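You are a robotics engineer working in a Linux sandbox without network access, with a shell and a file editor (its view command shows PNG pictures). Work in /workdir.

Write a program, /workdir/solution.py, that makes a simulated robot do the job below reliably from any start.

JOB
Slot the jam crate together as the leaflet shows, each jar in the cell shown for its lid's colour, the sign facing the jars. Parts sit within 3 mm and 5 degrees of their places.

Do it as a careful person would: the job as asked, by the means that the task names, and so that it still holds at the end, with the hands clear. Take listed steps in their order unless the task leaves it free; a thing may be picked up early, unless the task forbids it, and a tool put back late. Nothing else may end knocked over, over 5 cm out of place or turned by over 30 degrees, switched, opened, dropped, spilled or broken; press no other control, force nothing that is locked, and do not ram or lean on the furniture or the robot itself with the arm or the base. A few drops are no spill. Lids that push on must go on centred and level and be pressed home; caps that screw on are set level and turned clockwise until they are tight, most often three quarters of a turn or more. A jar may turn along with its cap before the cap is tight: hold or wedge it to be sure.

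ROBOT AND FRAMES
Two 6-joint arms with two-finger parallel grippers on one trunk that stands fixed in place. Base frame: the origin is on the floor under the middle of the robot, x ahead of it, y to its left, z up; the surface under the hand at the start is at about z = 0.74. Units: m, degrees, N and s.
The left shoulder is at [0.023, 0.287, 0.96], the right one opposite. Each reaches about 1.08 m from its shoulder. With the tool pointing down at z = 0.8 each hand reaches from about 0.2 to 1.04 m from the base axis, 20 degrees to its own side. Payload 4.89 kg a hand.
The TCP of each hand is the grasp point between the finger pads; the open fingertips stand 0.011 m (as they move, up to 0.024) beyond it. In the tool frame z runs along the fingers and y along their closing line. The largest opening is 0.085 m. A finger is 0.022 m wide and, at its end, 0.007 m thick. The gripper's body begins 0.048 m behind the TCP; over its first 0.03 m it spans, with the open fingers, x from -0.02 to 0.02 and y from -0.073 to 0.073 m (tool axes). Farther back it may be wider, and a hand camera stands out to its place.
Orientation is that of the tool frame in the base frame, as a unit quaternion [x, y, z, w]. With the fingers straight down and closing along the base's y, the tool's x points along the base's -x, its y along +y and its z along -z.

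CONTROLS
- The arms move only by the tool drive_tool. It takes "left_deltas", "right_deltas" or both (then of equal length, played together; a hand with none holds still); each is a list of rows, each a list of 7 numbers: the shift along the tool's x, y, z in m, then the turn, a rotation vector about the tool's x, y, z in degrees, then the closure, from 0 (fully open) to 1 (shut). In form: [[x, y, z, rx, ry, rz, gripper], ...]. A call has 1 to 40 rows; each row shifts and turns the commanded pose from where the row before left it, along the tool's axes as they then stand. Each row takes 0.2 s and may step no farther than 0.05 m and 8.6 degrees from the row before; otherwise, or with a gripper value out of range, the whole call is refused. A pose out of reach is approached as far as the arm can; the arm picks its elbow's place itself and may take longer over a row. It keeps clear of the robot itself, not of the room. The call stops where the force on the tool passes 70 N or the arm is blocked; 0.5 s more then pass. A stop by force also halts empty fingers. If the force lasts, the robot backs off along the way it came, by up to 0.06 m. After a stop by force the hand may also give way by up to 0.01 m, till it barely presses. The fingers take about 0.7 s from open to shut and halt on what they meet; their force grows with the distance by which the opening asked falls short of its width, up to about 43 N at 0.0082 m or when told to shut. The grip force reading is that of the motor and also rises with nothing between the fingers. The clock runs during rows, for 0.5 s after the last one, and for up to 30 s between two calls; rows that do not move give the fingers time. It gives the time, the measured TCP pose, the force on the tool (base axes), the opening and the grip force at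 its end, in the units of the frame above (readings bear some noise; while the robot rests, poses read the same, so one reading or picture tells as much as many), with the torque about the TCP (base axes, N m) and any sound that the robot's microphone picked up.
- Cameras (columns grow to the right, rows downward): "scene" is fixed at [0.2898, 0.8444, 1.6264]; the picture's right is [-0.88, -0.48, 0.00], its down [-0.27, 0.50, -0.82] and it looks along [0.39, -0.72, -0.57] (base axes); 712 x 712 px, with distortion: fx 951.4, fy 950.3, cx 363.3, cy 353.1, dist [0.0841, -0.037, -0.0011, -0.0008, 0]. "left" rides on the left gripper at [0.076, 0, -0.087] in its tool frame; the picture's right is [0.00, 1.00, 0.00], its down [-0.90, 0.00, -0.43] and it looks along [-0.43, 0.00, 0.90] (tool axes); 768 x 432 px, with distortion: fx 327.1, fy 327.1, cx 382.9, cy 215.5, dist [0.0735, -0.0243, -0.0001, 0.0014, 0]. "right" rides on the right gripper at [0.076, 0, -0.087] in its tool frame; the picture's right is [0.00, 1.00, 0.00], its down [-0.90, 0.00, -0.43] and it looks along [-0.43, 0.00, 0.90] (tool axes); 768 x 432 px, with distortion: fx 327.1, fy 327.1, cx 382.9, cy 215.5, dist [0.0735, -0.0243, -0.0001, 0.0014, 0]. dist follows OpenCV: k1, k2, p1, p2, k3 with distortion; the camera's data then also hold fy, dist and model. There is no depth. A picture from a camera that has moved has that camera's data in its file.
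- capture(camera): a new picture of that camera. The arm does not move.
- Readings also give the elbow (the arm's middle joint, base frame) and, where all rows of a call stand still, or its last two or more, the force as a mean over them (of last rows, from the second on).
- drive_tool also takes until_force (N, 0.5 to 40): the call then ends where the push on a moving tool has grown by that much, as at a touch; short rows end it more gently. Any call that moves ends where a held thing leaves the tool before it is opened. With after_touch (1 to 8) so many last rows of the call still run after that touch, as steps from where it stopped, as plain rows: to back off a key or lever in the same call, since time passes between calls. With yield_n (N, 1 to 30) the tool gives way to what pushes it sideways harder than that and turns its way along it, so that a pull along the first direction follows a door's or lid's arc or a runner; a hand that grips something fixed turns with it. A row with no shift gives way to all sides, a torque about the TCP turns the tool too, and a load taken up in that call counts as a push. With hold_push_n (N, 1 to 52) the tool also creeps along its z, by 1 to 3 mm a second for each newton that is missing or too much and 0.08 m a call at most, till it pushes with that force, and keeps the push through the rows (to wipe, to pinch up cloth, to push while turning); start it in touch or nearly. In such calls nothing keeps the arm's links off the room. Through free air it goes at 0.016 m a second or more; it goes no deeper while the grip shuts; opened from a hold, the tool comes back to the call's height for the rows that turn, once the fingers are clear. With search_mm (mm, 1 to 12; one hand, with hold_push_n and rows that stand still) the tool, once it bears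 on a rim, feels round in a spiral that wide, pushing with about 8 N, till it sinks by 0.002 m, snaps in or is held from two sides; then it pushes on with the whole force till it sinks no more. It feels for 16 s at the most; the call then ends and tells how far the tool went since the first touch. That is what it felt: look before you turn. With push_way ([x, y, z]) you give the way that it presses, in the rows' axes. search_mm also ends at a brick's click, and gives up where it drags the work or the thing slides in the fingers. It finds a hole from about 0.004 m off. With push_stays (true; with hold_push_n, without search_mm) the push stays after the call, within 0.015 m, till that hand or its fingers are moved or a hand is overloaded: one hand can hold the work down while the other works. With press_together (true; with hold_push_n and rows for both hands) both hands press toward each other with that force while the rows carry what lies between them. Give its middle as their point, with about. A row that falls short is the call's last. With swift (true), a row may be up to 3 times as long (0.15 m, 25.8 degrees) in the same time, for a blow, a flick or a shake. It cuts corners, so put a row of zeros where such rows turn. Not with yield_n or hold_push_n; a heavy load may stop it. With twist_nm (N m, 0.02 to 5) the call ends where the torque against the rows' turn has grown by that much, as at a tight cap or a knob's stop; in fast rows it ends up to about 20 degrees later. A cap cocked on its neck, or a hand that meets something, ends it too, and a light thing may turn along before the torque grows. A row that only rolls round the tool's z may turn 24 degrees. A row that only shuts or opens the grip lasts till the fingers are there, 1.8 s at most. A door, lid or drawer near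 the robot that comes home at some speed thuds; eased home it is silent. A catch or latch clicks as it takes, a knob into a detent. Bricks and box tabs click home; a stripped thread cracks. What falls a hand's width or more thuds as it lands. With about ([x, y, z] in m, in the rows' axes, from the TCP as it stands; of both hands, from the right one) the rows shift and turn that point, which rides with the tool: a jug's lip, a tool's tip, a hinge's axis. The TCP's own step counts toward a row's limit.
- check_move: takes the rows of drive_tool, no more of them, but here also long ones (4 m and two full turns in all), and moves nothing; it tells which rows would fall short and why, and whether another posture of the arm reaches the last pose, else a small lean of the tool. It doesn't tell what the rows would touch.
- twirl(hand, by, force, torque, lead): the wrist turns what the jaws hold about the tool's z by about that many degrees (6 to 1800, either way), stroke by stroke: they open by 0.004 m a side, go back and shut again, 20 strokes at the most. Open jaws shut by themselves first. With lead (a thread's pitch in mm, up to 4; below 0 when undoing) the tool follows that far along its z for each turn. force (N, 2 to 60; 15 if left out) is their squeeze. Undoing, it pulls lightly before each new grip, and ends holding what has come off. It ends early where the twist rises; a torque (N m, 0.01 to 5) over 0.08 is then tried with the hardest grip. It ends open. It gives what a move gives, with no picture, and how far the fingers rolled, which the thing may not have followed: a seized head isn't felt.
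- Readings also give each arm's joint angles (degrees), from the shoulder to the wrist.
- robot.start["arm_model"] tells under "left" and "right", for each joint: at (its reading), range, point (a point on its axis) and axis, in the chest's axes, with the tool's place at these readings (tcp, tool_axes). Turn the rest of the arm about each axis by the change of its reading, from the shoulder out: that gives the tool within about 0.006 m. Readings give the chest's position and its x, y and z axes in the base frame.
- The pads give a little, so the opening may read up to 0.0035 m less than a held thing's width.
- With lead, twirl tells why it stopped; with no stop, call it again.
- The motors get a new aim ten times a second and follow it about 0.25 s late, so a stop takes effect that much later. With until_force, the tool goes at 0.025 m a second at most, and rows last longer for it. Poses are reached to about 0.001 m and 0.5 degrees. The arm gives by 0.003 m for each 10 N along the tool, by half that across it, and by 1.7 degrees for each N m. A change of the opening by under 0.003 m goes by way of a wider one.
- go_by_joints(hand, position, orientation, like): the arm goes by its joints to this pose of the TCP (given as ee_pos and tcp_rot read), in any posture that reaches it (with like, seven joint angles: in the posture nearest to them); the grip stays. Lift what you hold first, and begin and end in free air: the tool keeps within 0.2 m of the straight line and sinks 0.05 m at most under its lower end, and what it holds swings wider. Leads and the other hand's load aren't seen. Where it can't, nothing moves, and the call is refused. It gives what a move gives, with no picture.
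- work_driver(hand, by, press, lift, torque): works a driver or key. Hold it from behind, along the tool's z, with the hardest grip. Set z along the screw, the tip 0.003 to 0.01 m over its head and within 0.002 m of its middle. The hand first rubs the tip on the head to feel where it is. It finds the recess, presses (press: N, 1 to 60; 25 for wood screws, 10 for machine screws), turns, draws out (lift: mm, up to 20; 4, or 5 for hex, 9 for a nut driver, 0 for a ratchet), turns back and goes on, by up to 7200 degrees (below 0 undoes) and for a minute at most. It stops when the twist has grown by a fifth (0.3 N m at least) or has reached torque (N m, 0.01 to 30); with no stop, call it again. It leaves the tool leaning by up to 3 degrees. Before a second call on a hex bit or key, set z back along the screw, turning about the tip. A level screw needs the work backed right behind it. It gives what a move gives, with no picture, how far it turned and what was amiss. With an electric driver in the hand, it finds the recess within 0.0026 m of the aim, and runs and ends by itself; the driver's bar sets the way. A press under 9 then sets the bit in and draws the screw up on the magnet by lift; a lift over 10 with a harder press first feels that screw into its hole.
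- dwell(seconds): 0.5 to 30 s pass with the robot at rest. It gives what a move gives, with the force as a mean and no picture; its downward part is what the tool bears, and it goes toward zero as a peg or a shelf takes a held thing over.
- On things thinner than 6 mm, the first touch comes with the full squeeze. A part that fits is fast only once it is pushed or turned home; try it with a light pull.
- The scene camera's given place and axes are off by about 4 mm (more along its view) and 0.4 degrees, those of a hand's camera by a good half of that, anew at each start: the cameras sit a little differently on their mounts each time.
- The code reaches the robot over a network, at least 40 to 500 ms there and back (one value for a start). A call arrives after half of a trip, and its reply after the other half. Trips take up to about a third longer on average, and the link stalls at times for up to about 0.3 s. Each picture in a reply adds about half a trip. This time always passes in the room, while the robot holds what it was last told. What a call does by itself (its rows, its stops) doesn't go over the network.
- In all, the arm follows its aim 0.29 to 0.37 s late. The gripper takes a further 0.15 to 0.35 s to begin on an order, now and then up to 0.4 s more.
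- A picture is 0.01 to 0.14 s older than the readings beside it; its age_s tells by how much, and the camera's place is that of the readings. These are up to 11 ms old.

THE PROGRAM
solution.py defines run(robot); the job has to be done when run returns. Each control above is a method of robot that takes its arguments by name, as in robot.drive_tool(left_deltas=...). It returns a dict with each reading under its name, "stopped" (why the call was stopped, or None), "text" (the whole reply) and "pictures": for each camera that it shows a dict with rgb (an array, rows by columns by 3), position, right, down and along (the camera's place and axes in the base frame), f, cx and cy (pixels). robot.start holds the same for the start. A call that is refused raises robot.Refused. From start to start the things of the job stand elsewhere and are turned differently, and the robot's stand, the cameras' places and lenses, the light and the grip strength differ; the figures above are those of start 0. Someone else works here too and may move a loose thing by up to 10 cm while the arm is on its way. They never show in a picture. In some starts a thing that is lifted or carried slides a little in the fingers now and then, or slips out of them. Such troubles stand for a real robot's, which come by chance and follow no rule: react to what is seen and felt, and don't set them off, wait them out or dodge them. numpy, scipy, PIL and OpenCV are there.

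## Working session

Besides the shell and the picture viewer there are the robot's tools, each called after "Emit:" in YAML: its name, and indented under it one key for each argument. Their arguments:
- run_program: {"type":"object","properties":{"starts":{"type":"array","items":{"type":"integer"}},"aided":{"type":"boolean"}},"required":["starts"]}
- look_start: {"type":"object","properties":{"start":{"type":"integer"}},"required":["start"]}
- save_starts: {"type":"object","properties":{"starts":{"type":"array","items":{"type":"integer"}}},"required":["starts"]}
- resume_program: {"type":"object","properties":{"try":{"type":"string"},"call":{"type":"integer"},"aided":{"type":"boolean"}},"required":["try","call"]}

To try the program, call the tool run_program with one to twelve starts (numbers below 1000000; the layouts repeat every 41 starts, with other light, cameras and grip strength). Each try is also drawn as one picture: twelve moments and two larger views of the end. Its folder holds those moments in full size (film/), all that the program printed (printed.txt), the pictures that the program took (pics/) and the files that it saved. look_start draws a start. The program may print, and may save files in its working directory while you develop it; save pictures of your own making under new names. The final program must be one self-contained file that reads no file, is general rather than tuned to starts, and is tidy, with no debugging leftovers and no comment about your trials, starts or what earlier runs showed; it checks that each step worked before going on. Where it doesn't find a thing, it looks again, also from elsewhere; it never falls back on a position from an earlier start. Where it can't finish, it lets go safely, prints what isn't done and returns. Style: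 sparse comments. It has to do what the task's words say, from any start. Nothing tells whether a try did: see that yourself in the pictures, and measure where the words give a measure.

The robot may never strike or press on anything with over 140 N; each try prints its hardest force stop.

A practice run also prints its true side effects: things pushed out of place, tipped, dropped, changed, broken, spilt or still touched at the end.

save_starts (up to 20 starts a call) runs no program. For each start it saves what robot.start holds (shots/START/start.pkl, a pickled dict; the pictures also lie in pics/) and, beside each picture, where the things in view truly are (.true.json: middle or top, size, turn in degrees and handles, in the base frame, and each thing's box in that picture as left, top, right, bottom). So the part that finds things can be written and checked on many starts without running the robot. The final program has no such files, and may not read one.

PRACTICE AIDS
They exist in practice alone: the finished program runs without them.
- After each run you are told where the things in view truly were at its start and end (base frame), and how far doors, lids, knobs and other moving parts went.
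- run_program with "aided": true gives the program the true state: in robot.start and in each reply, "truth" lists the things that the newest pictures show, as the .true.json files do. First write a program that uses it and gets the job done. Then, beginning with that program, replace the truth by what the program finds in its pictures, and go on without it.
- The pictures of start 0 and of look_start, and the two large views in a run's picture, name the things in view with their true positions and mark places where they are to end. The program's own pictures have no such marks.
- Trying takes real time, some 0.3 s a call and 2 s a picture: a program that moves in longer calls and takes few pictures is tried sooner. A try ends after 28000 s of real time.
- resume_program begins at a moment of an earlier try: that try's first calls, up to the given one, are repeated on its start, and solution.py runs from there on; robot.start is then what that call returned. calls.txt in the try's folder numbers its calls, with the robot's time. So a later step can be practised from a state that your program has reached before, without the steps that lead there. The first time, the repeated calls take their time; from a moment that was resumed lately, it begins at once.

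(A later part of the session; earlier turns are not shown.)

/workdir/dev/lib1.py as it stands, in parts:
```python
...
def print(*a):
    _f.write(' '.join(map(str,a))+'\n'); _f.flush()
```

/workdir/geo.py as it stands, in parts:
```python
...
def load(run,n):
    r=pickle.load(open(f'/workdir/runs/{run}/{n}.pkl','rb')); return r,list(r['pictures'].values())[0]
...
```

Emit:
run_program:
  starts: [2,3,7,6,8,9,11,14]
  aided: true

```text
start 2: the program ran to its end; ended at 318 s after 152 calls; force stops 0; side effects: none; picture: runs/008_start2/film.png
truly, at the start (base frame, m): jam crate base middle [0.823, 0.126, 0.746], turned -92.0 degrees; crate end middle [0.674, 0.4, 0.773], turned -90.0 degrees; short divider middle [0.746, 0.4, 0.773], turned -90.0 degrees; short divider middle [0.782, 0.4, 0.773], turned -90.0 degrees; crate end middle [0.71, 0.4, 0.773], turned -90.0 degrees; crate side middle [0.818, 0.4, 0.768], turned -90.0 degrees; long divider middle [0.89, 0.4, 0.768], turned -90.0 degrees; crate side middle [0.854, 0.4, 0.768], turned -90.0 degrees; crate sign middle [0.926, 0.4, 0.817], turned -90.0 degrees; strawberry taster jar middle [0.889, -0.122, 0.786], turned 92.0 degrees; apricot taster jar middle [0.664, -0.336, 0.778], turned 4.0 degrees; lemon curd taster jar middle [0.889, -0.306, 0.786], turned -140.0 degrees; gooseberry taster jar middle [0.84, -0.412, 0.778], turned 85.0 degrees; bilberry taster jar middle [0.777, -0.105, 0.786], turned -173.0 degrees; damson taster jar middle [0.652, -0.033, 0.778], turned 28.0 degrees; crate panel stand middle [0.8, 0.4, 0.753], turned -90.0 degrees
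truly, at the end (base frame, m): jam crate base middle [0.823, 0.126, 0.746], turned -92.0 degrees; crate end middle [0.674, 0.399, 0.773], turned -90.0 degrees; short divider middle [0.746, 0.399, 0.773], turned -90.0 degrees; short divider middle [0.782, 0.4, 0.773], turned -90.0 degrees; crate end middle [0.71, 0.396, 0.773], turned -90.0 degrees; crate side middle [0.818, 0.4, 0.768], turned -90.0 degrees; long divider middle [0.89, 0.4, 0.768], turned -90.0 degrees; crate side middle [0.854, 0.4, 0.768], turned -90.0 degrees; crate sign middle [0.926, 0.4, 0.817], turned -90.0 degrees; strawberry taster jar middle [0.889, -0.122, 0.786], turned 92.0 degrees; apricot taster jar middle [0.665, -0.335, 0.778], turned 7.0 degrees; lemon curd taster jar middle [0.891, -0.306, 0.786], turned -144.0 degrees; gooseberry taster jar middle [0.767, -0.367, 0.778], turned 80.0 degrees; bilberry taster jar middle [0.777, -0.105, 0.786], turned -173.0 degrees; damson taster jar middle [0.652, -0.033, 0.778], turned 28.0 degrees; taster jar board middle [0.805, -0.19, 0.744], turned -90.0 degrees

start 3: the program ran to its end; ended at 333 s after 157 calls; force stops 0; side effects: none; picture: runs/008_start3/film.png
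truly, at the start (base frame, m): jam crate base middle [0.747, 0.018, 0.746], turned -4.0 degrees; crate end middle [0.724, 0.35, 0.773], turned -90.0 degrees; short divider middle [0.796, 0.35, 0.773], turned -90.0 degrees; short divider middle [0.832, 0.35, 0.773], turned -90.0 degrees; crate end middle [0.76, 0.35, 0.773], turned -90.0 degrees; crate side middle [0.868, 0.35, 0.768], turned -90.0 degrees; long divider middle [0.94, 0.35, 0.768], turned -90.0 degrees; crate side middle [0.904, 0.35, 0.768], turned -90.0 degrees; crate sign middle [0.976, 0.35, 0.817], turned -90.0 degrees; strawberry taster jar middle [0.917, -0.393, 0.782], turned -71.0 degrees; apricot taster jar middle [0.974, 0.074, 0.778], turned -150.0 degrees; lemon curd taster jar middle [0.721, -0.331, 0.778], turned -98.0 degrees; gooseberry taster jar middle [0.864, -0.214, 0.786], turned -108.0 degrees; bilberry taster jar middle [0.81, -0.454, 0.778], turned 118.0 degrees; damson taster jar middle [1.091, -0.294, 0.778], turned 54.0 degrees; taster jar board middle [0.855, -0.24, 0.744], turned -90.0 degrees
truly, at the end (base frame, m): jam crate base middle [0.747, 0.018, 0.746], turned -4.0 degrees; crate end middle [0.724, 0.35, 0.773], turned -90.0 degrees; short divider middle [0.796, 0.35, 0.773], turned -90.0 degrees; short divider middle [0.832, 0.35, 0.773], turned -90.0 degrees; crate end middle [0.76, 0.35, 0.773], turned -90.0 degrees; crate side middle [0.868, 0.35, 0.768], turned -90.0 degrees; long divider middle [0.94, 0.35, 0.768], turned -90.0 degrees; crate side middle [0.904, 0.35, 0.768], turned -90.0 degrees; crate sign middle [0.976, 0.35, 0.817], turned -90.0 degrees; strawberry taster jar middle [0.917, -0.393, 0.782], turned -71.0 degrees; apricot taster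 jar middle [0.974, 0.074, 0.778], turned -150.0 degrees; lemon curd taster jar middle [0.721, -0.33, 0.778], turned -98.0 degrees; gooseberry taster jar middle [0.865, -0.214, 0.786], turned -108.0 degrees; bilberry taster jar middle [0.884, -0.464, 0.778], turned 118.0 degrees; damson taster jar middle [1.091, -0.294, 0.778], turned 54.0 degrees; taster jar board middle [0.855, -0.24, 0.744], turned -90.0 degrees

start 7: the program crashed; ended at 223 s after 118 calls; force stops 0; side effects: none; picture: runs/008_start7/film.png
truly, at the start (base frame, m): jam crate base middle [0.815, 0.052, 0.746], turned -93.0 degrees; crate end middle [0.674, 0.35, 0.773], turned -90.0 degrees; short divider middle [0.746, 0.35, 0.773], turned -90.0 degrees; short divider middle [0.782, 0.35, 0.773], turned -90.0 degrees; crate end middle [0.71, 0.35, 0.773], turned -90.0 degrees; crate side middle [0.818, 0.35, 0.768], turned -90.0 degrees; long divider middle [0.89, 0.35, 0.768], turned -90.0 degrees; crate side middle [0.854, 0.35, 0.768], turned -90.0 degrees; crate sign middle [0.926, 0.35, 0.817], turned -90.0 degrees; strawberry taster jar middle [0.876, -0.338, 0.786], turned -61.0 degrees; apricot taster jar middle [0.718, -0.126, 0.786], turned 166.0 degrees; lemon curd taster jar middle [0.733, -0.244, 0.786], turned 70.0 degrees; bilberry taster jar middle [0.835, -0.149, 0.786], turned -82.0 degrees; damson taster jar middle [0.627, -0.192, 0.778], turned -154.0 degrees; crate panel stand middle [0.8, 0.35, 0.753], turned -90.0 degrees; taster jar board middle [0.805, -0.24, 0.744], turned -90.0 degrees
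truly, at the end (base frame, m): jam crate base middle [0.815, 0.052, 0.746], turned -93.0 degrees; crate end middle [0.674, 0.356, 0.773], turned -90.0 degrees; short divider middle [0.745, 0.347, 0.773], turned -90.0 degrees; short divider middle [0.781, 0.35, 0.773], turned -90.0 degrees; crate end middle [0.709, 0.35, 0.773], turned -90.0 degrees; crate side middle [0.817, 0.35, 0.768], turned -90.0 degrees; long divider middle [0.889, 0.35, 0.768], turned -90.0 degrees; crate side middle [0.853, 0.35, 0.768], turned -90.0 degrees; crate sign middle [0.925, 0.35, 0.817], turned -90.0 degrees; strawberry taster jar middle [0.877, -0.338, 0.786], turned -61.0 degrees; apricot taster jar middle [0.718, -0.126, 0.786], turned 166.0 degrees; lemon curd taster jar middle [0.733, -0.244, 0.786], turned 70.0 degrees; gooseberry taster jar middle [0.795, -0.44, 0.778], turned 61.0 degrees; bilberry taster jar middle [0.835, -0.149, 0.786], turned -82.0 degrees; damson taster jar middle [0.627, -0.192, 0.778], turned -154.0 degrees; taster jar board middle [0.805, -0.24, 0.744], turned -90.0 degrees
Traceback (most recent call last):
  File "solution.py", line 88, in run
    R.g=.15; R.go(c+[0,0,.17]); R.cap(f'J{n}a'); t=near(R,k['name'])
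                                                   ~~~~^^^^^^^^^^^^^
  File "solution.py", line 55, in near
    def near(a,name): return min(T(a,name),key=lambda t:np.linalg.norm(t['centre']-a.p))
                             ~~~^^^^^^^^^^^^^^^^^^^^^^^^^^^^^^^^^^^^^^^^^^^^^^^^^^^^^^^^
ValueError: min() iterable argument is empty

start 6: the program ran to its end; ended at 335 s after 171 calls; force stops 0; side effects: none; picture: runs/008_start6/film.png
truly, at the start (base frame, m): jam crate base middle [0.785, -0.045, 0.746], turned -108.0 degrees; crate end middle [0.674, 0.25, 0.773], turned -90.0 degrees; short divider middle [0.746, 0.25, 0.773], turned -90.0 degrees; short divider middle [0.782, 0.25, 0.773], turned -90.0 degrees; crate end middle [0.71, 0.25, 0.773], turned -90.0 degrees; crate side middle [0.818, 0.25, 0.768], turned -90.0 degrees; long divider middle [0.89, 0.25, 0.768], turned -90.0 degrees; crate side middle [0.854, 0.25, 0.768], turned -90.0 degrees; crate sign middle [0.926, 0.25, 0.817], turned -90.0 degrees; strawberry taster jar middle [0.814, -0.273, 0.786], turned -40.0 degrees; apricot taster jar middle [0.644, -0.25, 0.778], turned 146.0 degrees; lemon curd taster jar middle [0.666, -0.358, 0.778], turned 118.0 degrees; gooseberry taster jar middle [0.858, -0.49, 0.783], turned 44.0 degrees; bilberry taster jar middle [0.773, -0.39, 0.786], turned -166.0 degrees; damson taster jar middle [1.039, -0.387, 0.778], turned 12.0 degrees; taster jar board middle [0.805, -0.34, 0.744], turned -90.0 degrees
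truly, at the end (base frame, m): jam crate base middle [0.785, -0.045, 0.746], turned -108.0 degrees; crate end middle [0.674, 0.25, 0.773], turned -90.0 degrees; short divider middle [0.746, 0.248, 0.773], turned -90.0 degrees; short divider middle [0.782, 0.25, 0.773], turned -90.0 degrees; crate end middle [0.71, 0.246, 0.773], turned -90.0 degrees; crate side middle [0.818, 0.25, 0.768], turned -90.0 degrees; long divider middle [0.89, 0.25, 0.768], turned -90.0 degrees; crate side middle [0.854, 0.25, 0.768], turned -90.0 degrees; crate sign middle [0.926, 0.25, 0.817], turned -90.0 degrees; strawberry taster jar middle [0.814, -0.273, 0.786], turned -44.0 degrees; apricot taster jar middle [0.645, -0.25, 0.778], turned 146.0 degrees; lemon curd taster jar middle [0.666, -0.358, 0.778], turned 118.0 degrees; gooseberry taster jar middle [0.858, -0.49, 0.783], turned 44.0 degrees; bilberry taster jar middle [0.773, -0.39, 0.786], turned -166.0 degrees; damson taster jar middle [1.039, -0.387, 0.778], turned 12.0 degrees; taster jar board middle [0.805, -0.34, 0.744], turned -90.0 degrees

start 8: the program ran to its end; ended at 290 s after 150 calls; force stops 0; side effects: none; picture: runs/008_start8/film.png
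truly, at the start (base frame, m): jam crate base middle [0.883, 0.015, 0.746], turned -89.0 degrees; crate end middle [0.724, 0.3, 0.773], turned -90.0 degrees; short divider middle [0.796, 0.3, 0.773], turned -90.0 degrees; short divider middle [0.832, 0.3, 0.773], turned -90.0 degrees; crate end middle [0.76, 0.3, 0.773], turned -90.0 degrees; crate side middle [0.868, 0.3, 0.768], turned -90.0 degrees; long divider middle [0.94, 0.3, 0.768], turned -90.0 degrees; crate side middle [0.904, 0.3, 0.768], turned -90.0 degrees; crate sign middle [0.976, 0.3, 0.817], turned -90.0 degrees; strawberry taster jar middle [0.676, -0.232, 0.778], turned 136.0 degrees; apricot taster jar middle [0.712, -0.086, 0.778], turned -141.0 degrees; lemon curd taster jar middle [0.963, -0.405, 0.782], turned 166.0 degrees; gooseberry taster jar middle [0.961, -0.507, 0.778], turned -35.0 degrees; bilberry taster jar middle [0.791, -0.349, 0.786], turned -43.0 degrees; damson taster jar middle [0.809, -0.165, 0.786], turned 162.0 degrees; crate panel stand middle [0.85, 0.3, 0.753], turned -90.0 degrees
truly, at the end (base frame, m): jam crate base middle [0.883, 0.015, 0.746], turned -89.0 degrees; crate end middle [0.725, 0.241, 0.773], turned -87.0 degrees; short divider middle [0.796, 0.299, 0.773], turned -90.0 degrees; short divider middle [0.832, 0.3, 0.773], turned -90.0 degrees; crate end middle [0.756, 0.183, 0.772], turned -89.0 degrees; crate side middle [0.868, 0.3, 0.768], turned -90.0 degrees; long divider middle [0.94, 0.3, 0.768], turned -90.0 degrees; crate side middle [0.904, 0.3, 0.768], turned -90.0 degrees; crate sign middle [0.976, 0.3, 0.817], turned -90.0 degrees; strawberry taster jar middle [0.677, -0.232, 0.778], turned 136.0 degrees; apricot taster jar middle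 [0.713, -0.086, 0.778], turned -141.0 degrees; lemon curd taster jar middle [0.963, -0.405, 0.782], turned 166.0 degrees; gooseberry taster jar middle [0.961, -0.507, 0.778], turned -35.0 degrees; bilberry taster jar middle [0.791, -0.349, 0.786], turned -44.0 degrees; damson taster jar middle [0.809, -0.165, 0.786], turned 162.0 degrees; taster jar board middle [0.864, -0.281, 0.744], turned -95.0 degrees

start 9: the program ran to its end; ended at 295 s after 160 calls; force stops 0; side effects: none; picture: runs/008_start9/film.png
truly, at the start (base frame, m): jam crate base middle [0.74, 0.002, 0.746], turned -84.0 degrees; crate end middle [0.724, 0.3, 0.773], turned -90.0 degrees; short divider middle [0.796, 0.3, 0.773], turned -90.0 degrees; short divider middle [0.832, 0.3, 0.773], turned -90.0 degrees; crate end middle [0.76, 0.3, 0.773], turned -90.0 degrees; crate side middle [0.868, 0.3, 0.768], turned -90.0 degrees; long divider middle [0.94, 0.3, 0.768], turned -90.0 degrees; crate side middle [0.904, 0.3, 0.768], turned -90.0 degrees; crate sign middle [0.976, 0.3, 0.817], turned -90.0 degrees; strawberry taster jar middle [0.814, -0.364, 0.786], turned 77.0 degrees; apricot taster jar middle [0.714, -0.205, 0.778], turned -116.0 degrees; lemon curd taster jar middle [0.945, -0.44, 0.782], turned 178.0 degrees; gooseberry taster jar middle [0.688, -0.387, 0.778], turned 14.0 degrees; bilberry taster jar middle [0.823, -0.248, 0.786], turned 139.0 degrees; damson taster jar middle [1.085, -0.371, 0.778], turned 105.0 degrees
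truly, at the end (base frame, m): jam crate base middle [0.74, 0.002, 0.746], turned -84.0 degrees; crate end middle [0.722, 0.195, 0.772], turned -91.0 degrees; short divider middle [0.796, 0.301, 0.773], turned -90.0 degrees; short divider middle [0.832, 0.3, 0.773], turned -90.0 degrees; crate end middle [0.75, 0.178, 0.766], turned -91.0 degrees; crate side middle [0.868, 0.3, 0.768], turned -90.0 degrees; long divider middle [0.94, 0.3, 0.768], turned -90.0 degrees; crate side middle [0.904, 0.3, 0.768], turned -90.0 degrees; crate sign middle [0.976, 0.3, 0.817], turned -90.0 degrees; strawberry taster jar middle [0.815, -0.363, 0.786], turned 78.0 degrees; apricot taster jar middle [0.714, -0.205, 0.778], turned -117.0 degrees; lemon curd taster jar middle [0.945, -0.44, 0.782], turned 178.0 degrees; gooseberry taster jar middle [0.689, -0.387, 0.778], turned 14.0 degrees; bilberry taster jar middle [0.823, -0.248, 0.786], turned 139.0 degrees; damson taster jar middle [1.085, -0.371, 0.778], turned 105.0 degrees; taster jar board middle [0.855, -0.29, 0.744], turned -90.0 degrees

start 11: the program ran to its end; ended at 333 s after 171 calls; force stops 0; side effects: none; picture: runs/008_start11/film.png
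truly, at the start (base frame, m): jam crate base middle [0.849, -0.02, 0.746], turned -99.0 degrees; crate end middle [0.674, 0.25, 0.773], turned -90.0 degrees; short divider middle [0.746, 0.25, 0.773], turned -90.0 degrees; short divider middle [0.782, 0.25, 0.773], turned -90.0 degrees; crate end middle [0.71, 0.25, 0.773], turned -90.0 degrees; crate side middle [0.818, 0.25, 0.768], turned -90.0 degrees; long divider middle [0.89, 0.25, 0.768], turned -90.0 degrees; crate side middle [0.854, 0.25, 0.768], turned -90.0 degrees; crate sign middle [0.926, 0.25, 0.817], turned -90.0 degrees; strawberry taster jar middle [0.822, -0.215, 0.786], turned -81.0 degrees; apricot taster jar middle [0.721, -0.219, 0.786], turned -105.0 degrees; lemon curd taster jar middle [0.792, -0.491, 0.782], turned 55.0 degrees; gooseberry taster jar middle [0.664, -0.436, 0.778], turned -143.0 degrees; bilberry taster jar middle [0.936, -0.248, 0.778], turned -93.0 degrees; damson taster jar middle [0.626, -0.232, 0.778], turned 19.0 degrees; taster jar board middle [0.805, -0.34, 0.744], turned -90.0 degrees
truly, at the end (base frame, m): jam crate base middle [0.849, -0.02, 0.746], turned -99.0 degrees; crate end middle [0.673, 0.25, 0.773], turned -90.0 degrees; short divider middle [0.746, 0.249, 0.773], turned -90.0 degrees; short divider middle [0.782, 0.25, 0.773], turned -90.0 degrees; crate end middle [0.71, 0.248, 0.773], turned -90.0 degrees; crate side middle [0.818, 0.25, 0.768], turned -90.0 degrees; long divider middle [0.89, 0.25, 0.768], turned -90.0 degrees; crate side middle [0.854, 0.25, 0.768], turned -90.0 degrees; crate sign middle [0.926, 0.25, 0.817], turned -90.0 degrees; strawberry taster jar middle [0.823, -0.217, 0.786], turned -81.0 degrees; apricot taster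 jar middle [0.72, -0.219, 0.786], turned -105.0 degrees; lemon curd taster jar middle [0.792, -0.491, 0.782], turned 55.0 degrees; gooseberry taster jar middle [0.663, -0.436, 0.778], turned -143.0 degrees; bilberry taster jar middle [0.936, -0.248, 0.778], turned -93.0 degrees; damson taster jar middle [0.626, -0.232, 0.778], turned 19.0 degrees; taster jar board middle [0.805, -0.34, 0.744], turned -90.0 degrees

start 14: the program ran to its end; ended at 335 s after 171 calls; force stops 0; side effects: none; picture: runs/008_start14/film.png
truly, at the start (base frame, m): jam crate base middle [0.888, 0.149, 0.746], turned 175.0 degrees; crate end middle [0.724, 0.4, 0.773], turned -90.0 degrees; short divider middle [0.796, 0.4, 0.773], turned -90.0 degrees; short divider middle [0.832, 0.4, 0.773], turned -90.0 degrees; crate end middle [0.76, 0.4, 0.773], turned -90.0 degrees; crate side middle [0.868, 0.4, 0.768], turned -90.0 degrees; long divider middle [0.94, 0.4, 0.768], turned -90.0 degrees; crate side middle [0.904, 0.4, 0.768], turned -90.0 degrees; crate sign middle [0.976, 0.4, 0.817], turned -90.0 degrees; strawberry taster jar middle [0.908, -0.051, 0.784], turned -154.0 degrees; apricot taster jar middle [0.696, 0.076, 0.778], turned -124.0 degrees; lemon curd taster jar middle [0.78, -0.086, 0.786], turned -23.0 degrees; gooseberry taster jar middle [0.789, -0.348, 0.782], turned -29.0 degrees; bilberry taster jar middle [0.875, -0.201, 0.786], turned -63.0 degrees; damson taster jar middle [1.108, -0.296, 0.778], turned -64.0 degrees; crate panel stand middle [0.85, 0.4, 0.753], turned -90.0 degrees
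truly, at the end (base frame, m): jam crate base middle [0.888, 0.149, 0.746], turned 175.0 degrees; crate end middle [0.724, 0.4, 0.773], turned -90.0 degrees; short divider middle [0.797, 0.4, 0.773], turned -90.0 degrees; short divider middle [0.832, 0.4, 0.773], turned -90.0 degrees; crate end middle [0.76, 0.4, 0.773], turned -90.0 degrees; crate side middle [0.868, 0.4, 0.768], turned -90.0 degrees; long divider middle [0.94, 0.4, 0.768], turned -90.0 degrees; crate side middle [0.904, 0.4, 0.768], turned -90.0 degrees; crate sign middle [0.976, 0.4, 0.817], turned -90.0 degrees; strawberry taster jar middle [0.908, -0.051, 0.784], turned -154.0 degrees; apricot taster jar middle [0.696, 0.076, 0.778], turned -124.0 degrees; lemon curd taster jar middle [0.78, -0.086, 0.786], turned -23.0 degrees; gooseberry taster jar middle [0.789, -0.348, 0.782], turned -29.0 degrees; bilberry taster jar middle [0.876, -0.202, 0.786], turned -63.0 degrees; damson taster jar middle [1.108, -0.296, 0.778], turned -64.0 degrees; taster jar board middle [0.849, -0.194, 0.744], turned -89.0 degrees
```

```bash
cd /workdir; for d in runs/008*; do echo == $d; grep -v "extra.*stopped in" $d/log.txt | grep -v "leg 0" | cut -c1-200; done
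```

```text
== runs/008_start11
== runs/008_start14
== runs/008_start2
P2 leg 7 21.1 [-1.0, -0.0, 20.0] tilt 0 w 0.0061
P2 leg 8 23.2 [-1.0, 0.0, 25.0] tilt 0 w 0.0061
J1 leg 6 11.2 [-2.0, 1.0, 45.0] tilt 2 w 0.0436
J3 DROP [0.767, -0.367, 0.778] 0 [ 0.8383 -0.3935  0.9186]
== runs/008_start3
J3 DROP [0.884, -0.464, 0.778] 0 [ 0.8089 -0.4333  0.9177]
== runs/008_start6
P1 leg 4 11.1 [-5.0, 0.0, 35.0] tilt 1 w 0.0059
== runs/008_start7
P2 leg 8 18.7 [-4.0, 0.0, 39.0] tilt 8 w 0.006
== runs/008_start8
P0 leg 6 15.4 [119.0, 1.0, 76.0] tilt 0 w 0.0003
P0 DROP [0.725, 0.241, 0.773] 0 [0.7248 0.1227 0.8487]
P1 leg 2 7.7 [83.0, -4.0, 76.0] tilt 8 w 0.0001
P1 DROP [0.756, 0.183, 0.772] 8 [0.7598 0.1    0.8475]
J3 leg 7 12.9 [-1.0, 0.0, 48.0] tilt 0 w 0.043
== runs/008_start9
P0 leg 5 13.0 [-55.0, 0.0, 76.0] tilt 4 w 0.0001
P0 DROP [0.725, 0.196, 0.772] 4 [0.7246 0.251  0.848 ]
P1 leg 13 33.7 [-55.0, -38.0, 77.0] tilt 6 w 0.0
P1 DROP [0.722, 0.195, 0.772] 6 [0.7602 0.2499 0.8488]
```

```bash
cd /workdir; for i in 2 3; do grep -E "J3|extra" runs/008_start$i/log.txt | tail -4 | cut -c1-170; done; for i in 6 7 8 9; do echo $i;  grep -E "^P|left the" runs/008_start$i/log.txt | cut -c1-120; done; python3 - <<'E'
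from geo import *
for run in ('008_start2','008_start3'):
    for n in ('J3a','J3h'):
        r,p=load(run,n); print(run,n,p['position'],[(t['name'][:4],t['centre']) for t in r['truth'] if t['name'][:4] in('goos','bilb')])
E
```

```text
   extra 247.7 {'stopped in row 9 (right hand)': "the force on the tool changed by as much as was asked; the commanded pose now lies on the row's line, as far along as th
   extra 296.6 {'stopped in row 14 (right hand)': "the force on the tool changed by as much as was asked; the commanded pose now lies on the row's line, as far along as t
J3 leg 0 2.0 [71.0, 27.0, 140.0] tilt 0 w 0.0
J3 DROP [0.767, -0.367, 0.778] 0 [ 0.8383 -0.3935  0.9186]
   extra 256.9 {'stopped in row 10 (right hand)': "the force on the tool changed by as much as was asked; the commanded pose now lies on the row's line, as far along as t
   extra 309.4 {'stopped in row 14 (right hand)': "the force on the tool changed by as much as was asked; the commanded pose now lies on the row's line, as far along as t
J3 leg 0 2.3 [-75.0, -30.0, 140.0] tilt 0 w 0.0
J3 DROP [0.884, -0.464, 0.778] 0 [ 0.8089 -0.4333  0.9177]
6
P0 leg 0 2.6 [-0.0, -1.0, 14.0] tilt 0 w 0.0061
P1 leg 0 2.6 [0.0, 0.0, 14.0] tilt 0 w 0.0059
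P1 leg 4 11.1 [-5.0, 0.0, 35.0] tilt 1 w 0.0059
P2 leg 0 2.5 [0.0, 0.0, 14.0] tilt 0 w 0.0058
7
P0 leg 0 2.6 [-1.0, -0.0, 13.0] tilt 0 w 0.0061
P1 leg 0 2.4 [0.0, 0.0, 13.0] tilt 0 w 0.0061
P2 leg 0 2.4 [-0.0, -0.0, 27.0] tilt 1 w 0.006
P2 leg 8 18.7 [-4.0, 0.0, 39.0] tilt 8 w 0.006
8
P0 leg 0 2.5 [-1.0, 0.0, 36.0] tilt 0 w 0.006
   extra 51.5 {'stopped in row 6 (left hand)': 'the held thing left the tool; the commanded pose is now the measured one
P0 leg 6 15.4 [119.0, 1.0, 76.0] tilt 0 w 0.0003
P0 DROP [0.725, 0.241, 0.773] 0 [0.7248 0.1227 0.8487]
P1 leg 0 2.9 [-1.0, -0.0, 14.0] tilt 0 w 0.006
   extra 76.9 {'stopped in row 6 (left hand)': 'the held thing left the tool; the commanded pose is now the measured one
P1 leg 2 7.7 [83.0, -4.0, 76.0] tilt 8 w 0.0001
P1 DROP [0.756, 0.183, 0.772] 8 [0.7598 0.1    0.8475]
P2 leg 0 2.5 [-1.0, 0.0, 15.0] tilt 0 w 0.0061
9
P0 leg 0 2.4 [-1.0, -0.0, 13.0] tilt 0 w 0.006
   extra 47.5 {'stopped in row 6 (left hand)': 'the held thing left the tool; the commanded pose is now the measured one
P0 leg 5 13.0 [-55.0, 0.0, 76.0] tilt 4 w 0.0001
P0 DROP [0.725, 0.196, 0.772] 4 [0.7246 0.251  0.848 ]
P1 leg 0 2.6 [1.0, 0.0, 14.0] tilt 0 w 0.006
   extra 97.4 {'stopped in row 7 (left hand)': 'the held thing left the tool; the commanded pose is now the measured one
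P1 leg 13 33.7 [-55.0, -38.0, 77.0] tilt 6 w 0.0
P1 DROP [0.722, 0.195, 0.772] 6 [0.7602 0.2499 0.8488]
P2 leg 0 2.6 [1.0, 0.0, 14.0] tilt 0 w 0.006
008_start2 J3a [ 0.7641 -0.412   1.0379] [('goos', [0.84, -0.412, 0.778]), ('bilb', [0.777, -0.105, 0.786])]
008_start2 J3h [ 0.7629 -0.4136  0.9464] [('goos', [0.767, -0.367, 0.778]), ('bilb', [0.777, -0.105, 0.786])]
008_start3 J3a [ 0.7343 -0.4543  1.0346] [('goos', [0.865, -0.214, 0.786]), ('bilb', [0.81, -0.454, 0.778])]
008_start3 J3h [ 0.7336 -0.4535  0.9468] [('goos', [0.865, -0.214, 0.786]), ('bilb', [0.884, -0.464, 0.778])]
```

```bash
cd /workdir; ls; cat geo.py; cat kin.py; cat dev/lib1.py
```

```text
dev
geo.py
kin.py
m1.py
m2.py
pics
runs
shots
solution.py
start0
tab.py
view
import numpy as np, cv2, pickle, json
def K(p): return np.array([[p['f'],0,p['cx']],[0,p.get('fy',p['f']),p['cy']],[0,0,1.]])
def proj(p,X):
    X=np.asarray(X,float); R=np.array([p['right'],p['down'],p['along']])
    c=(X-np.array(p['position']))@R.T
    x=c[...,0]/c[...,2]; y=c[...,1]/c[...,2]
    k1,k2,p1,p2,k3=p['dist']; r2=x*x+y*y; d=1+k1*r2+k2*r2*r2+k3*r2**3
    xd=x*d+2*p1*x*y+p2*(r2+2*x*x); yd=y*d+p1*(r2+2*y*y)+2*p2*x*y
    return np.stack([p['f']*xd+p['cx'],p.get('fy',p['f'])*yd+p['cy']],-1)
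def rays(p,uv):
    uv=np.asarray(uv,float).reshape(-1,1,2)
    n=cv2.undistortPoints(uv,K(p),np.array(p['dist'],float)).reshape(-1,2)
    R=np.array([p['right'],p['down'],p['along']])
    return np.c_[n,np.ones(len(n))]@R
def onz(p,uv,z):
    r=rays(p,uv); o=np.array(p['position']); return o+r*((z-o[2])/r[:,2])[:,None]
def rect(p,o,a,b,w,h,res):
    j,i=np.meshgrid(np.arange(int(w/res)),np.arange(int(h/res)))
    X=np.array(o)+j[...,None]*res*np.array(a)+i[...,None]*res*np.array(b)
    uv=proj(p,X).astype(np.float32)
    return cv2.remap(p['rgb'],uv[...,0],uv[...,1],cv2.INTER_CUBIC)
def start(i): return pickle.load(open(f'/workdir/shots/{i}/start.pkl','rb'))
def truth(i):
    th={}
    for c in ('scene','left','right'):
        for t in json.load(open(f'/workdir/shots/{i}/pics/000_{c}.true.json'))['things']:
            th[(t['name'],tuple(t['centre']))]=t
    return list(th.values())
def save(n,rgb): cv2.imwrite('/workdir/view/'+n+'.png',rgb[...,::-1])
def load(run,n):
    r=pickle.load(open(f'/workdir/runs/{run}/{n}.pkl','rb')); return r,list(r['pictures'].values())[0]
def sheet(ims,cols,name='a'):
    ims=list(ims)
    while len(ims)%cols: ims.append(ims[0]*0)
    save(name,np.vstack([np.hstack(ims[j:j+cols]) for j in range(0,len(ims),cols)]))
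import numpy as np
from scipy.spatial.transform import Rotation as Rot
def down(a, lean=0.0):
    a=np.radians(a); x=np.array([np.cos(a),np.sin(a),0]); z=np.array([0,0,-1.])
    c,s=np.cos(np.radians(lean)),np.sin(np.radians(lean))
    return np.c_[x,np.cross(z,x),z]@np.array([[c,0,s],[0,1,0],[-s,0,c]])
def ik(side,p,R):
    m=np.array([1,1. if side=='left' else -1.,1])
    z=R[:,2]*m; x=R[:,0]*m
    W=p*m-0.242*z-[0.06,0.42,0.96]
    h=np.arctan2(W[1],W[0])+np.arcsin(0.134/np.hypot(W[0],W[1]))
    er=np.array([np.cos(h),np.sin(h),0]); n=np.array([-er[1],er[0],0])
    a6=np.cross(z,n); s=np.linalg.norm(a6); a6/=s
    P=W-0.1*a6; d=np.hypot(P@er,P[2])
    q6=np.degrees(np.arctan2(s,-z@n))
    q7=np.degrees(np.arctan2(np.cross(a6,-x)@-z,-x@a6))
    return 0.817-d,-np.degrees(h),q6,q7
if __name__=='__main__':
    from geo import *
    for side,p,q,j in (('left',[0.8126, 0.1534, 0.7883],[0.031, 1.0, 0.003, 0.0],[9.9, 53.5, 0.0, 64.3, 117.7, 90.3, 6.3]),('right',[0.7013, -0.0489, 0.9221],[0.629, -0.628, -0.325, -0.324],[3.5, 36.0, 0.0, 93.7, 134.5, 35.6, -84.1])):
        r=ik(side,np.array(p),Rot.from_quat(q).as_matrix()); d=.817-r[0]
        print(r,np.degrees(np.arccos((d*d-.425**2-.392**2)/2/.425/.392)),j)
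    def need(side,p,a,lift,marg=.008,lim=62):
        for l in sorted(range(-lim,lim+1,2),key=abs):
            if all(ik(side,np.array(p)+[0,0,dz],down(a,l))[0]>marg for dz in (0,lift)): return abs(l)
        return 99
    for i in range(41):
        T=truth(i); b=[t for t in T if t['name']=='jam crate base'][0]; s=[t for t in T if t['name']=='crate sign'][0]
        a=np.radians(b['yaw']); u=np.array([np.cos(a),np.sin(a),0]); v=np.array([-u[1],u[0],0]); c=np.array(b['centre'])-.0107*v; c[2]=0
        cr=[need('left',c+k*.066*u+[0,0,.78],b['yaw']+90,.03) for k in(-1.5,-.5,.5,1.5)]
        lo=[need('left',c+k*.066*v+[0,0,.78],b['yaw'],.05) for k in(-1,0,1)]
        sg=need('left',c+.094*v+[0,0,.86],b['yaw'],.02)
        def jn(p,lift): return min(need('right',p,aa,lift,lim=50) for aa in range(0,180,15))
        ce=max(jn(c+k*.066*u+j*.033*v+[0,0,.835],.06) for k in(-1,1) for j in(-1,1))
        js=max(jn(np.array(t['centre'])+[0,0,.045],.03) for t in T if t['name'].endswith('jar'))
        print(i,b['centre'][:2],b['yaw'],'cross',cr,'long',lo,'sign',sg,'| racksign',need('left',np.array(s['centre'])+[0,0,.05],s['yaw'],.045),'racklong',need('left',np.array(s['centre'])+[-.036,0,-.04],s['yaw'],.05),'| cell',ce,'jar',js)
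import numpy as np, cv2, pickle, time, os
from scipy.spatial.transform import Rotation as Rot
np.set_printoptions(precision=4, suppress=True, linewidth=160)
def down(a, lean=0.0):
    a=np.radians(a); x=np.array([np.cos(a),np.sin(a),0]); z=np.array([0,0,-1.])
    R=np.c_[x,np.cross(z,x),z]
    return R@Rot.from_euler('y',lean,degrees=True).as_matrix()
class W: truth=[]; hook=None
class Arm:
    def __init__(s,rob,side):
        s.rob=rob; s.side=side; s.r=rob.start; s.g=0.0; s.cp=s.p; s.cR=s.R
    @property
    def p(s): return np.array(s.r[s.side+'_ee_pos'])
    @property
    def R(s): return Rot.from_quat(s.r[s.side+'_tcp_rot']).as_matrix()
    @property
    def w(s): return s.r[s.side+'_grip_width']
    def rows(s,p,R,step=0.04,ang=8):
        p0,R0=s.cp,s.cR
        rv=Rot.from_matrix(R0.T@R).as_rotvec()
        n=int(max(1,np.ceil(np.linalg.norm(p-p0)/step),np.ceil(np.degrees(np.linalg.norm(rv))/ang)))
        out=[]
        for i in range(n):
            Ri=R0@Rot.from_rotvec(rv*i/n).as_matrix()
            out.append([*map(float,Ri.T@(p-p0)/n),*map(float,np.degrees(rv)/n),s.g])
        return out
    def drive(s,rows,**k):
        s.r=s.rob.drive_tool(**{s.side+'_deltas':rows},**k)
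        for r in rows:
            s.cp=s.cp+s.cR@r[:3]; s.cR=s.cR@Rot.from_rotvec(r[3:6],degrees=True).as_matrix()
        if s.r['stopped'] or 'hold_push_n' in k or np.linalg.norm(s.cp-s.p)>.004:
            s.cp=s.p
            if np.degrees(Rot.from_matrix(s.cR.T@s.R).magnitude())>1: s.cR=s.R
        extra={k:v for k,v in s.r.items() if not k.startswith(('left','right','chest')) and k not in('t','text','stopped','truth','pictures')}
        if extra: print('   extra',s.r['t'],extra)
        if W.hook: W.hook(s)
        return s.r
    def go(s,p,R=None,step=0.04,**k):
        p=np.array(p,float); R=s.cR if R is None else R
        rows=s.rows(p,R,step)
        for i in range(0,len(rows),40): s.drive(rows[i:i+40],**k)
        return s.r['stopped']
    def grip(s,g):
        s.g=g; s.drive([[0,0,0,0,0,0,g]])
    def cap(s,name=None,cam=None):
        r=s.rob.capture(camera=cam or s.side)
        if name: pickle.dump(r,open(name+'.pkl','wb'))
        return r
_f=open('log.txt','w')
def print(*a):
    _f.write(' '.join(map(str,a))+'\n'); _f.flush()
```

```bash
cd /workdir; cat m2.py; cat tab.py; cat dev/e5.py; ls runs
```

```text
from geo import *
from scipy import ndimage as ni
from scipy.optimize import least_squares
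from scipy.spatial.transform import Rotation as Rot
np.set_printoptions(precision=2,suppress=True,linewidth=150)
def slots(w=.0066,l=.0286,sv=.0935,pitch=.066,half=.04):
    S=[(u*pitch,v*half,w,l) for u in(-1.5,-.5,.5,1.5) for v in(-1,1)]+[(u*half,sv,l,w) for u in (-1,1)]
    P=[];N=[];I=[]
    for k,(u,v,a,b) in enumerate(S):
        for s in(-1,1):
            for t in (np.linspace(-.4,.4,7) if b>a else (-.15,.15)): P.append((u+s*a/2,v+t*b,0));N.append((s,0,0));I.append(k)
            for t in (np.linspace(-.4,.4,7) if a>b else (-.15,.15)): P.append((u+t*a,v+s*b/2,0));N.append((0,s,0));I.append(k)
    return np.array(P),np.array(N,float),np.array(I)
def cam(p,m):
    R=np.array([p['right'],p['down'],p['along']]).T
    u,_,vt=np.linalg.svd(R);R=u@vt
    q=dict(p); q['position']=p['position']+R@m[:3]*1e-3; R2=R@Rot.from_rotvec(np.radians(m[3:6])).as_matrix()
    q['right'],q['down'],q['along']=R2.T
    if len(m)>6: q['f']=p['f']*(1+m[6]/100); q['fy']=p['fy']*(1+m[6]/100)
    return q
def W(b,P):
    R=Rot.from_euler('z',b[3],degrees=True).as_matrix(); return P@R.T+b[:3]*1e-3
def meas(p,b,rng,lin=False):
    P,N,I=slots(); a=proj(p,W(b,P)); T=np.cross(N,[0,0,1]); t=proj(p,W(b,P+T*1e-3))-a; n0=proj(p,W(b,P+N*1e-3))-a
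    t/=np.linalg.norm(t,axis=1)[:,None]; n=t[:,::-1]*[1,-1]; n*=np.sign((n*n0).sum(1))[:,None]
    g=p['rgb'].astype(np.float32).mean(2)
    if lin: g=(g/255)**2.2*400
    g=cv2.GaussianBlur(g,(0,0),.6)
    s=np.arange(-rng,rng+.01,.25); uv=a[:,None]+s[None,:,None]*n[:,None]
    pr=ni.map_coordinates(g,[uv[...,1],uv[...,0]],order=3,mode='nearest'); d=np.gradient(pr,.25,axis=1)
    k=d[:,1:-1].argmax(1)+1; i=np.arange(len(k)); y0,y1,y2=d[i,k-1],d[i,k],d[i,k+1]
    o=s[k]+.25*.5*(y0-y2)/(y0-2*y1+y2-1e-9)
    ok=(y1>12)&(y1>=y0)&(y1>=y2)&(a[:,0]>3)&(a[:,0]<764)&(a[:,1]>3)&(a[:,1]<428)
    return ok,a+o[:,None]*n,n
if __name__=='__main__':
  names=('b0h','b0l','b1h','b1l','b2h','b2l','h0','h1')
  ps=[load('004_start7',n)[1] for n in names]
  for lin in (0,1):
   for nf in (6,7):
    x=np.r_[815-10.7,52.5,752,-93.2,6.6,28.6,93.5,np.zeros(nf)]
    for it,rng in enumerate((3,2,1.5,1.5)):
        M=[meas(cam(p,x[7:]),x[:4],rng,lin) for p in ps]
        def res(x,split=False):
            P=slots(x[4]/1e3,x[5]/1e3,x[6]/1e3)[0]
            r=[((proj(cam(p,x[7:]),W(x[:4],P))-e)*n).sum(1)[ok] for p,(ok,e,n) in zip(ps,M)]
            return r if split else np.r_[np.concatenate(r),x[7:10]/3*.2,x[10:13]/.3*.2]
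        x=least_squares(res,x,loss='cauchy',f_scale=.3).x
    print(lin,x,[round(float(np.median(abs(r))),2) for r in res(x,True)])
  P=slots(x[4]/1e3,x[5]/1e3,x[6]/1e3)[0]
  for nm,p,(ok,e,n) in zip(names,ps,M):
    s=least_squares(lambda b:((proj(cam(p,x[7:]),W(b,P))-e)*n).sum(1)[ok],x[:4],loss='cauchy',f_scale=.3); print(nm,s.x-x[:4],np.median(abs(s.fun)).round(2),ok.sum(),p['age_s'])
import json,pickle,numpy as np,collections
for i in range(42):
    th={}
    for c in ('scene','left','right'):
        for t in json.load(open(f'shots/{i}/pics/000_{c}.true.json'))['things']:
            th[(t['name'],tuple(t['centre']))]=t
    d=pickle.load(open(f'shots/{i}/start.pkl','rb'))
    s=f'{i:2d} '
    for (n,c),t in sorted(th.items()):
        if n in('jam crate base','crate panel stand','crate sign','taster jar board'):
            s+=f"{n.split()[-1]} {c[0]:.3f},{c[1]:.3f},{c[2]:.3f} y{t['yaw']:.0f} | "
    s+=' '.join(f"{n[:3]}({c[0]:.2f},{c[1]:.2f},{c[2]:.3f},{t['tilt']})" for (n,c),t in sorted(th.items()) if n.endswith('jar'))
    print(s)
    oth=[(n,c) for (n,c) in th if not ('crate' in n or 'jar' in n or 'divider' in n)]
    if oth: print('   ',oth)
def run(robot):
    L=Arm(robot,'left'); R=Arm(robot,'right')
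    def T(a,name): return [t for t in a.r['truth'] if t['name']==name]
    def near(a,name): return min(T(a,name),key=lambda t:np.linalg.norm(t['centre']-a.p))
    L.go([.62,.35,1.12]); R.go([.65,-.35,1.15]); L.cap('L0'); R.cap('R0')
    R.go([.80,-.35,1.08]); R.cap('R1'); L.go([.5,.5,1.1]); R.go([.72,-.05,1.1]); R.cap('R2'); R.go([.5,-.45,1.1])
    L.go([.70,.12,1.05]); L.cap('L1'); L.go([.6,.35,1.05]); L.cap(cam='scene'); L.cap(); L.grip(.7)
    ps=sorted(T(L,'crate end')+T(L,'short divider'),key=lambda k:k['centre'][0])
    def shuttle(a,k,pts,wmin,tag):
        last=None;t0=a.r['t']
        for j in range(14):
            if j in(9,10,11): a.r=robot.dwell(seconds=3)
            else: a.go(pts[j%2],step=.025)
            t=near(a,k['name']); o=a.R.T@(t['centre']-a.p)*1e3
            if last is None or np.linalg.norm(o-last)>1.9 or abs(t['tilt']-lt)>1.5: print(tag,'leg',j,round(a.r['t']-t0,1),o.round().tolist(),'tilt',t['tilt'],'w',a.w); last=o; lt=t['tilt']
            if a.w<wmin:
                a.r=robot.dwell(seconds=1.5); t=near(a,k['name']); print(tag,'DROP',t['centre'],t['tilt'],a.p); a.cp=a.p; return False
        return True
    for i,k in enumerate(ps[:3]):
        c=np.array(k['centre']); a=(k['yaw']%180); Rg=down(a)
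        L.g=.7; L.go(c+[0,0,.12],Rg); L.go(c+[0,0,.08],Rg)
        if i==0: L.cap('P0')
        L.go(c+[0,0,.014],Rg,step=.02); L.grip(1); L.go(c+[0,0,.075],step=.015)
        if shuttle(L,k,[c+[0,-.2,.075],c+[0,-.05,.075]],.003,f'P{i}'):
            L.go(c+[0,0,.075]); L.go(c+[0,0,.012],step=.004,until_force=4); L.grip(.7); L.go(L.cp+[0,0,.08])
        else:
            L.g=0; L.go(np.r_[L.cp[:2],.97],down(135)); L.cap(f'D{i}a'); L.go(L.cp+[-.08,.05,0],down(180)); L.cap(f'D{i}b')
    L.go([0.45,0.5,1.05],down(180)); R.go([0.65,-0.3,1.1]); R.cap(); R.cap(cam='scene'); R.grip(0)
    js=[k for k in R.r['truth'] if k['name'].endswith('jar')]
    n=0
    for k in js:
        c=np.array(k['centre']); far=np.hypot(c[0]-.06,c[1]+.42)>.86
        if k['tilt'] and not far:
            R.go(c+[0,0,.17]); R.cap(f'T{k["name"][:3]}a'); R.go(c+[0,0,.17],down(120)); R.cap(f'T{k["name"][:3]}b'); R.go(R.cp,down(180))
        if k['tilt'] or far or n>2: continue
        n+=1
        R.g=.15; R.go(c+[0,0,.17]); R.cap(f'J{n}a'); t=near(R,k['name'])
        if t['centre']!=k['centre']: print('MOVED',k,t)
        c=np.array(t['centre']); R.go(c+[0,0,.1]); R.go(c+[0,0,.025 if n==2 else .044],step=.02,until_force=10); R.grip(1)
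        R.go(c+[0,0,.08],step=.02); R.cap(f'J{n}h')
        if shuttle(R,k,[c+[0,.02,.14],c+[0,0,.075]],.02,f'J{n}'):
            R.go(c+[0,0,.075]); R.go(c+[0,0,.02],step=.004,until_force=4)
        R.grip(.15); R.go(np.r_[R.cp[:2],.96])
004_start7
005_start7
006_start0
006_start1
006_start2
006_start3
006_start4
006_start5
007_start7
008_start11
008_start14
008_start2
008_start3
008_start6
008_start7
008_start8
008_start9
```

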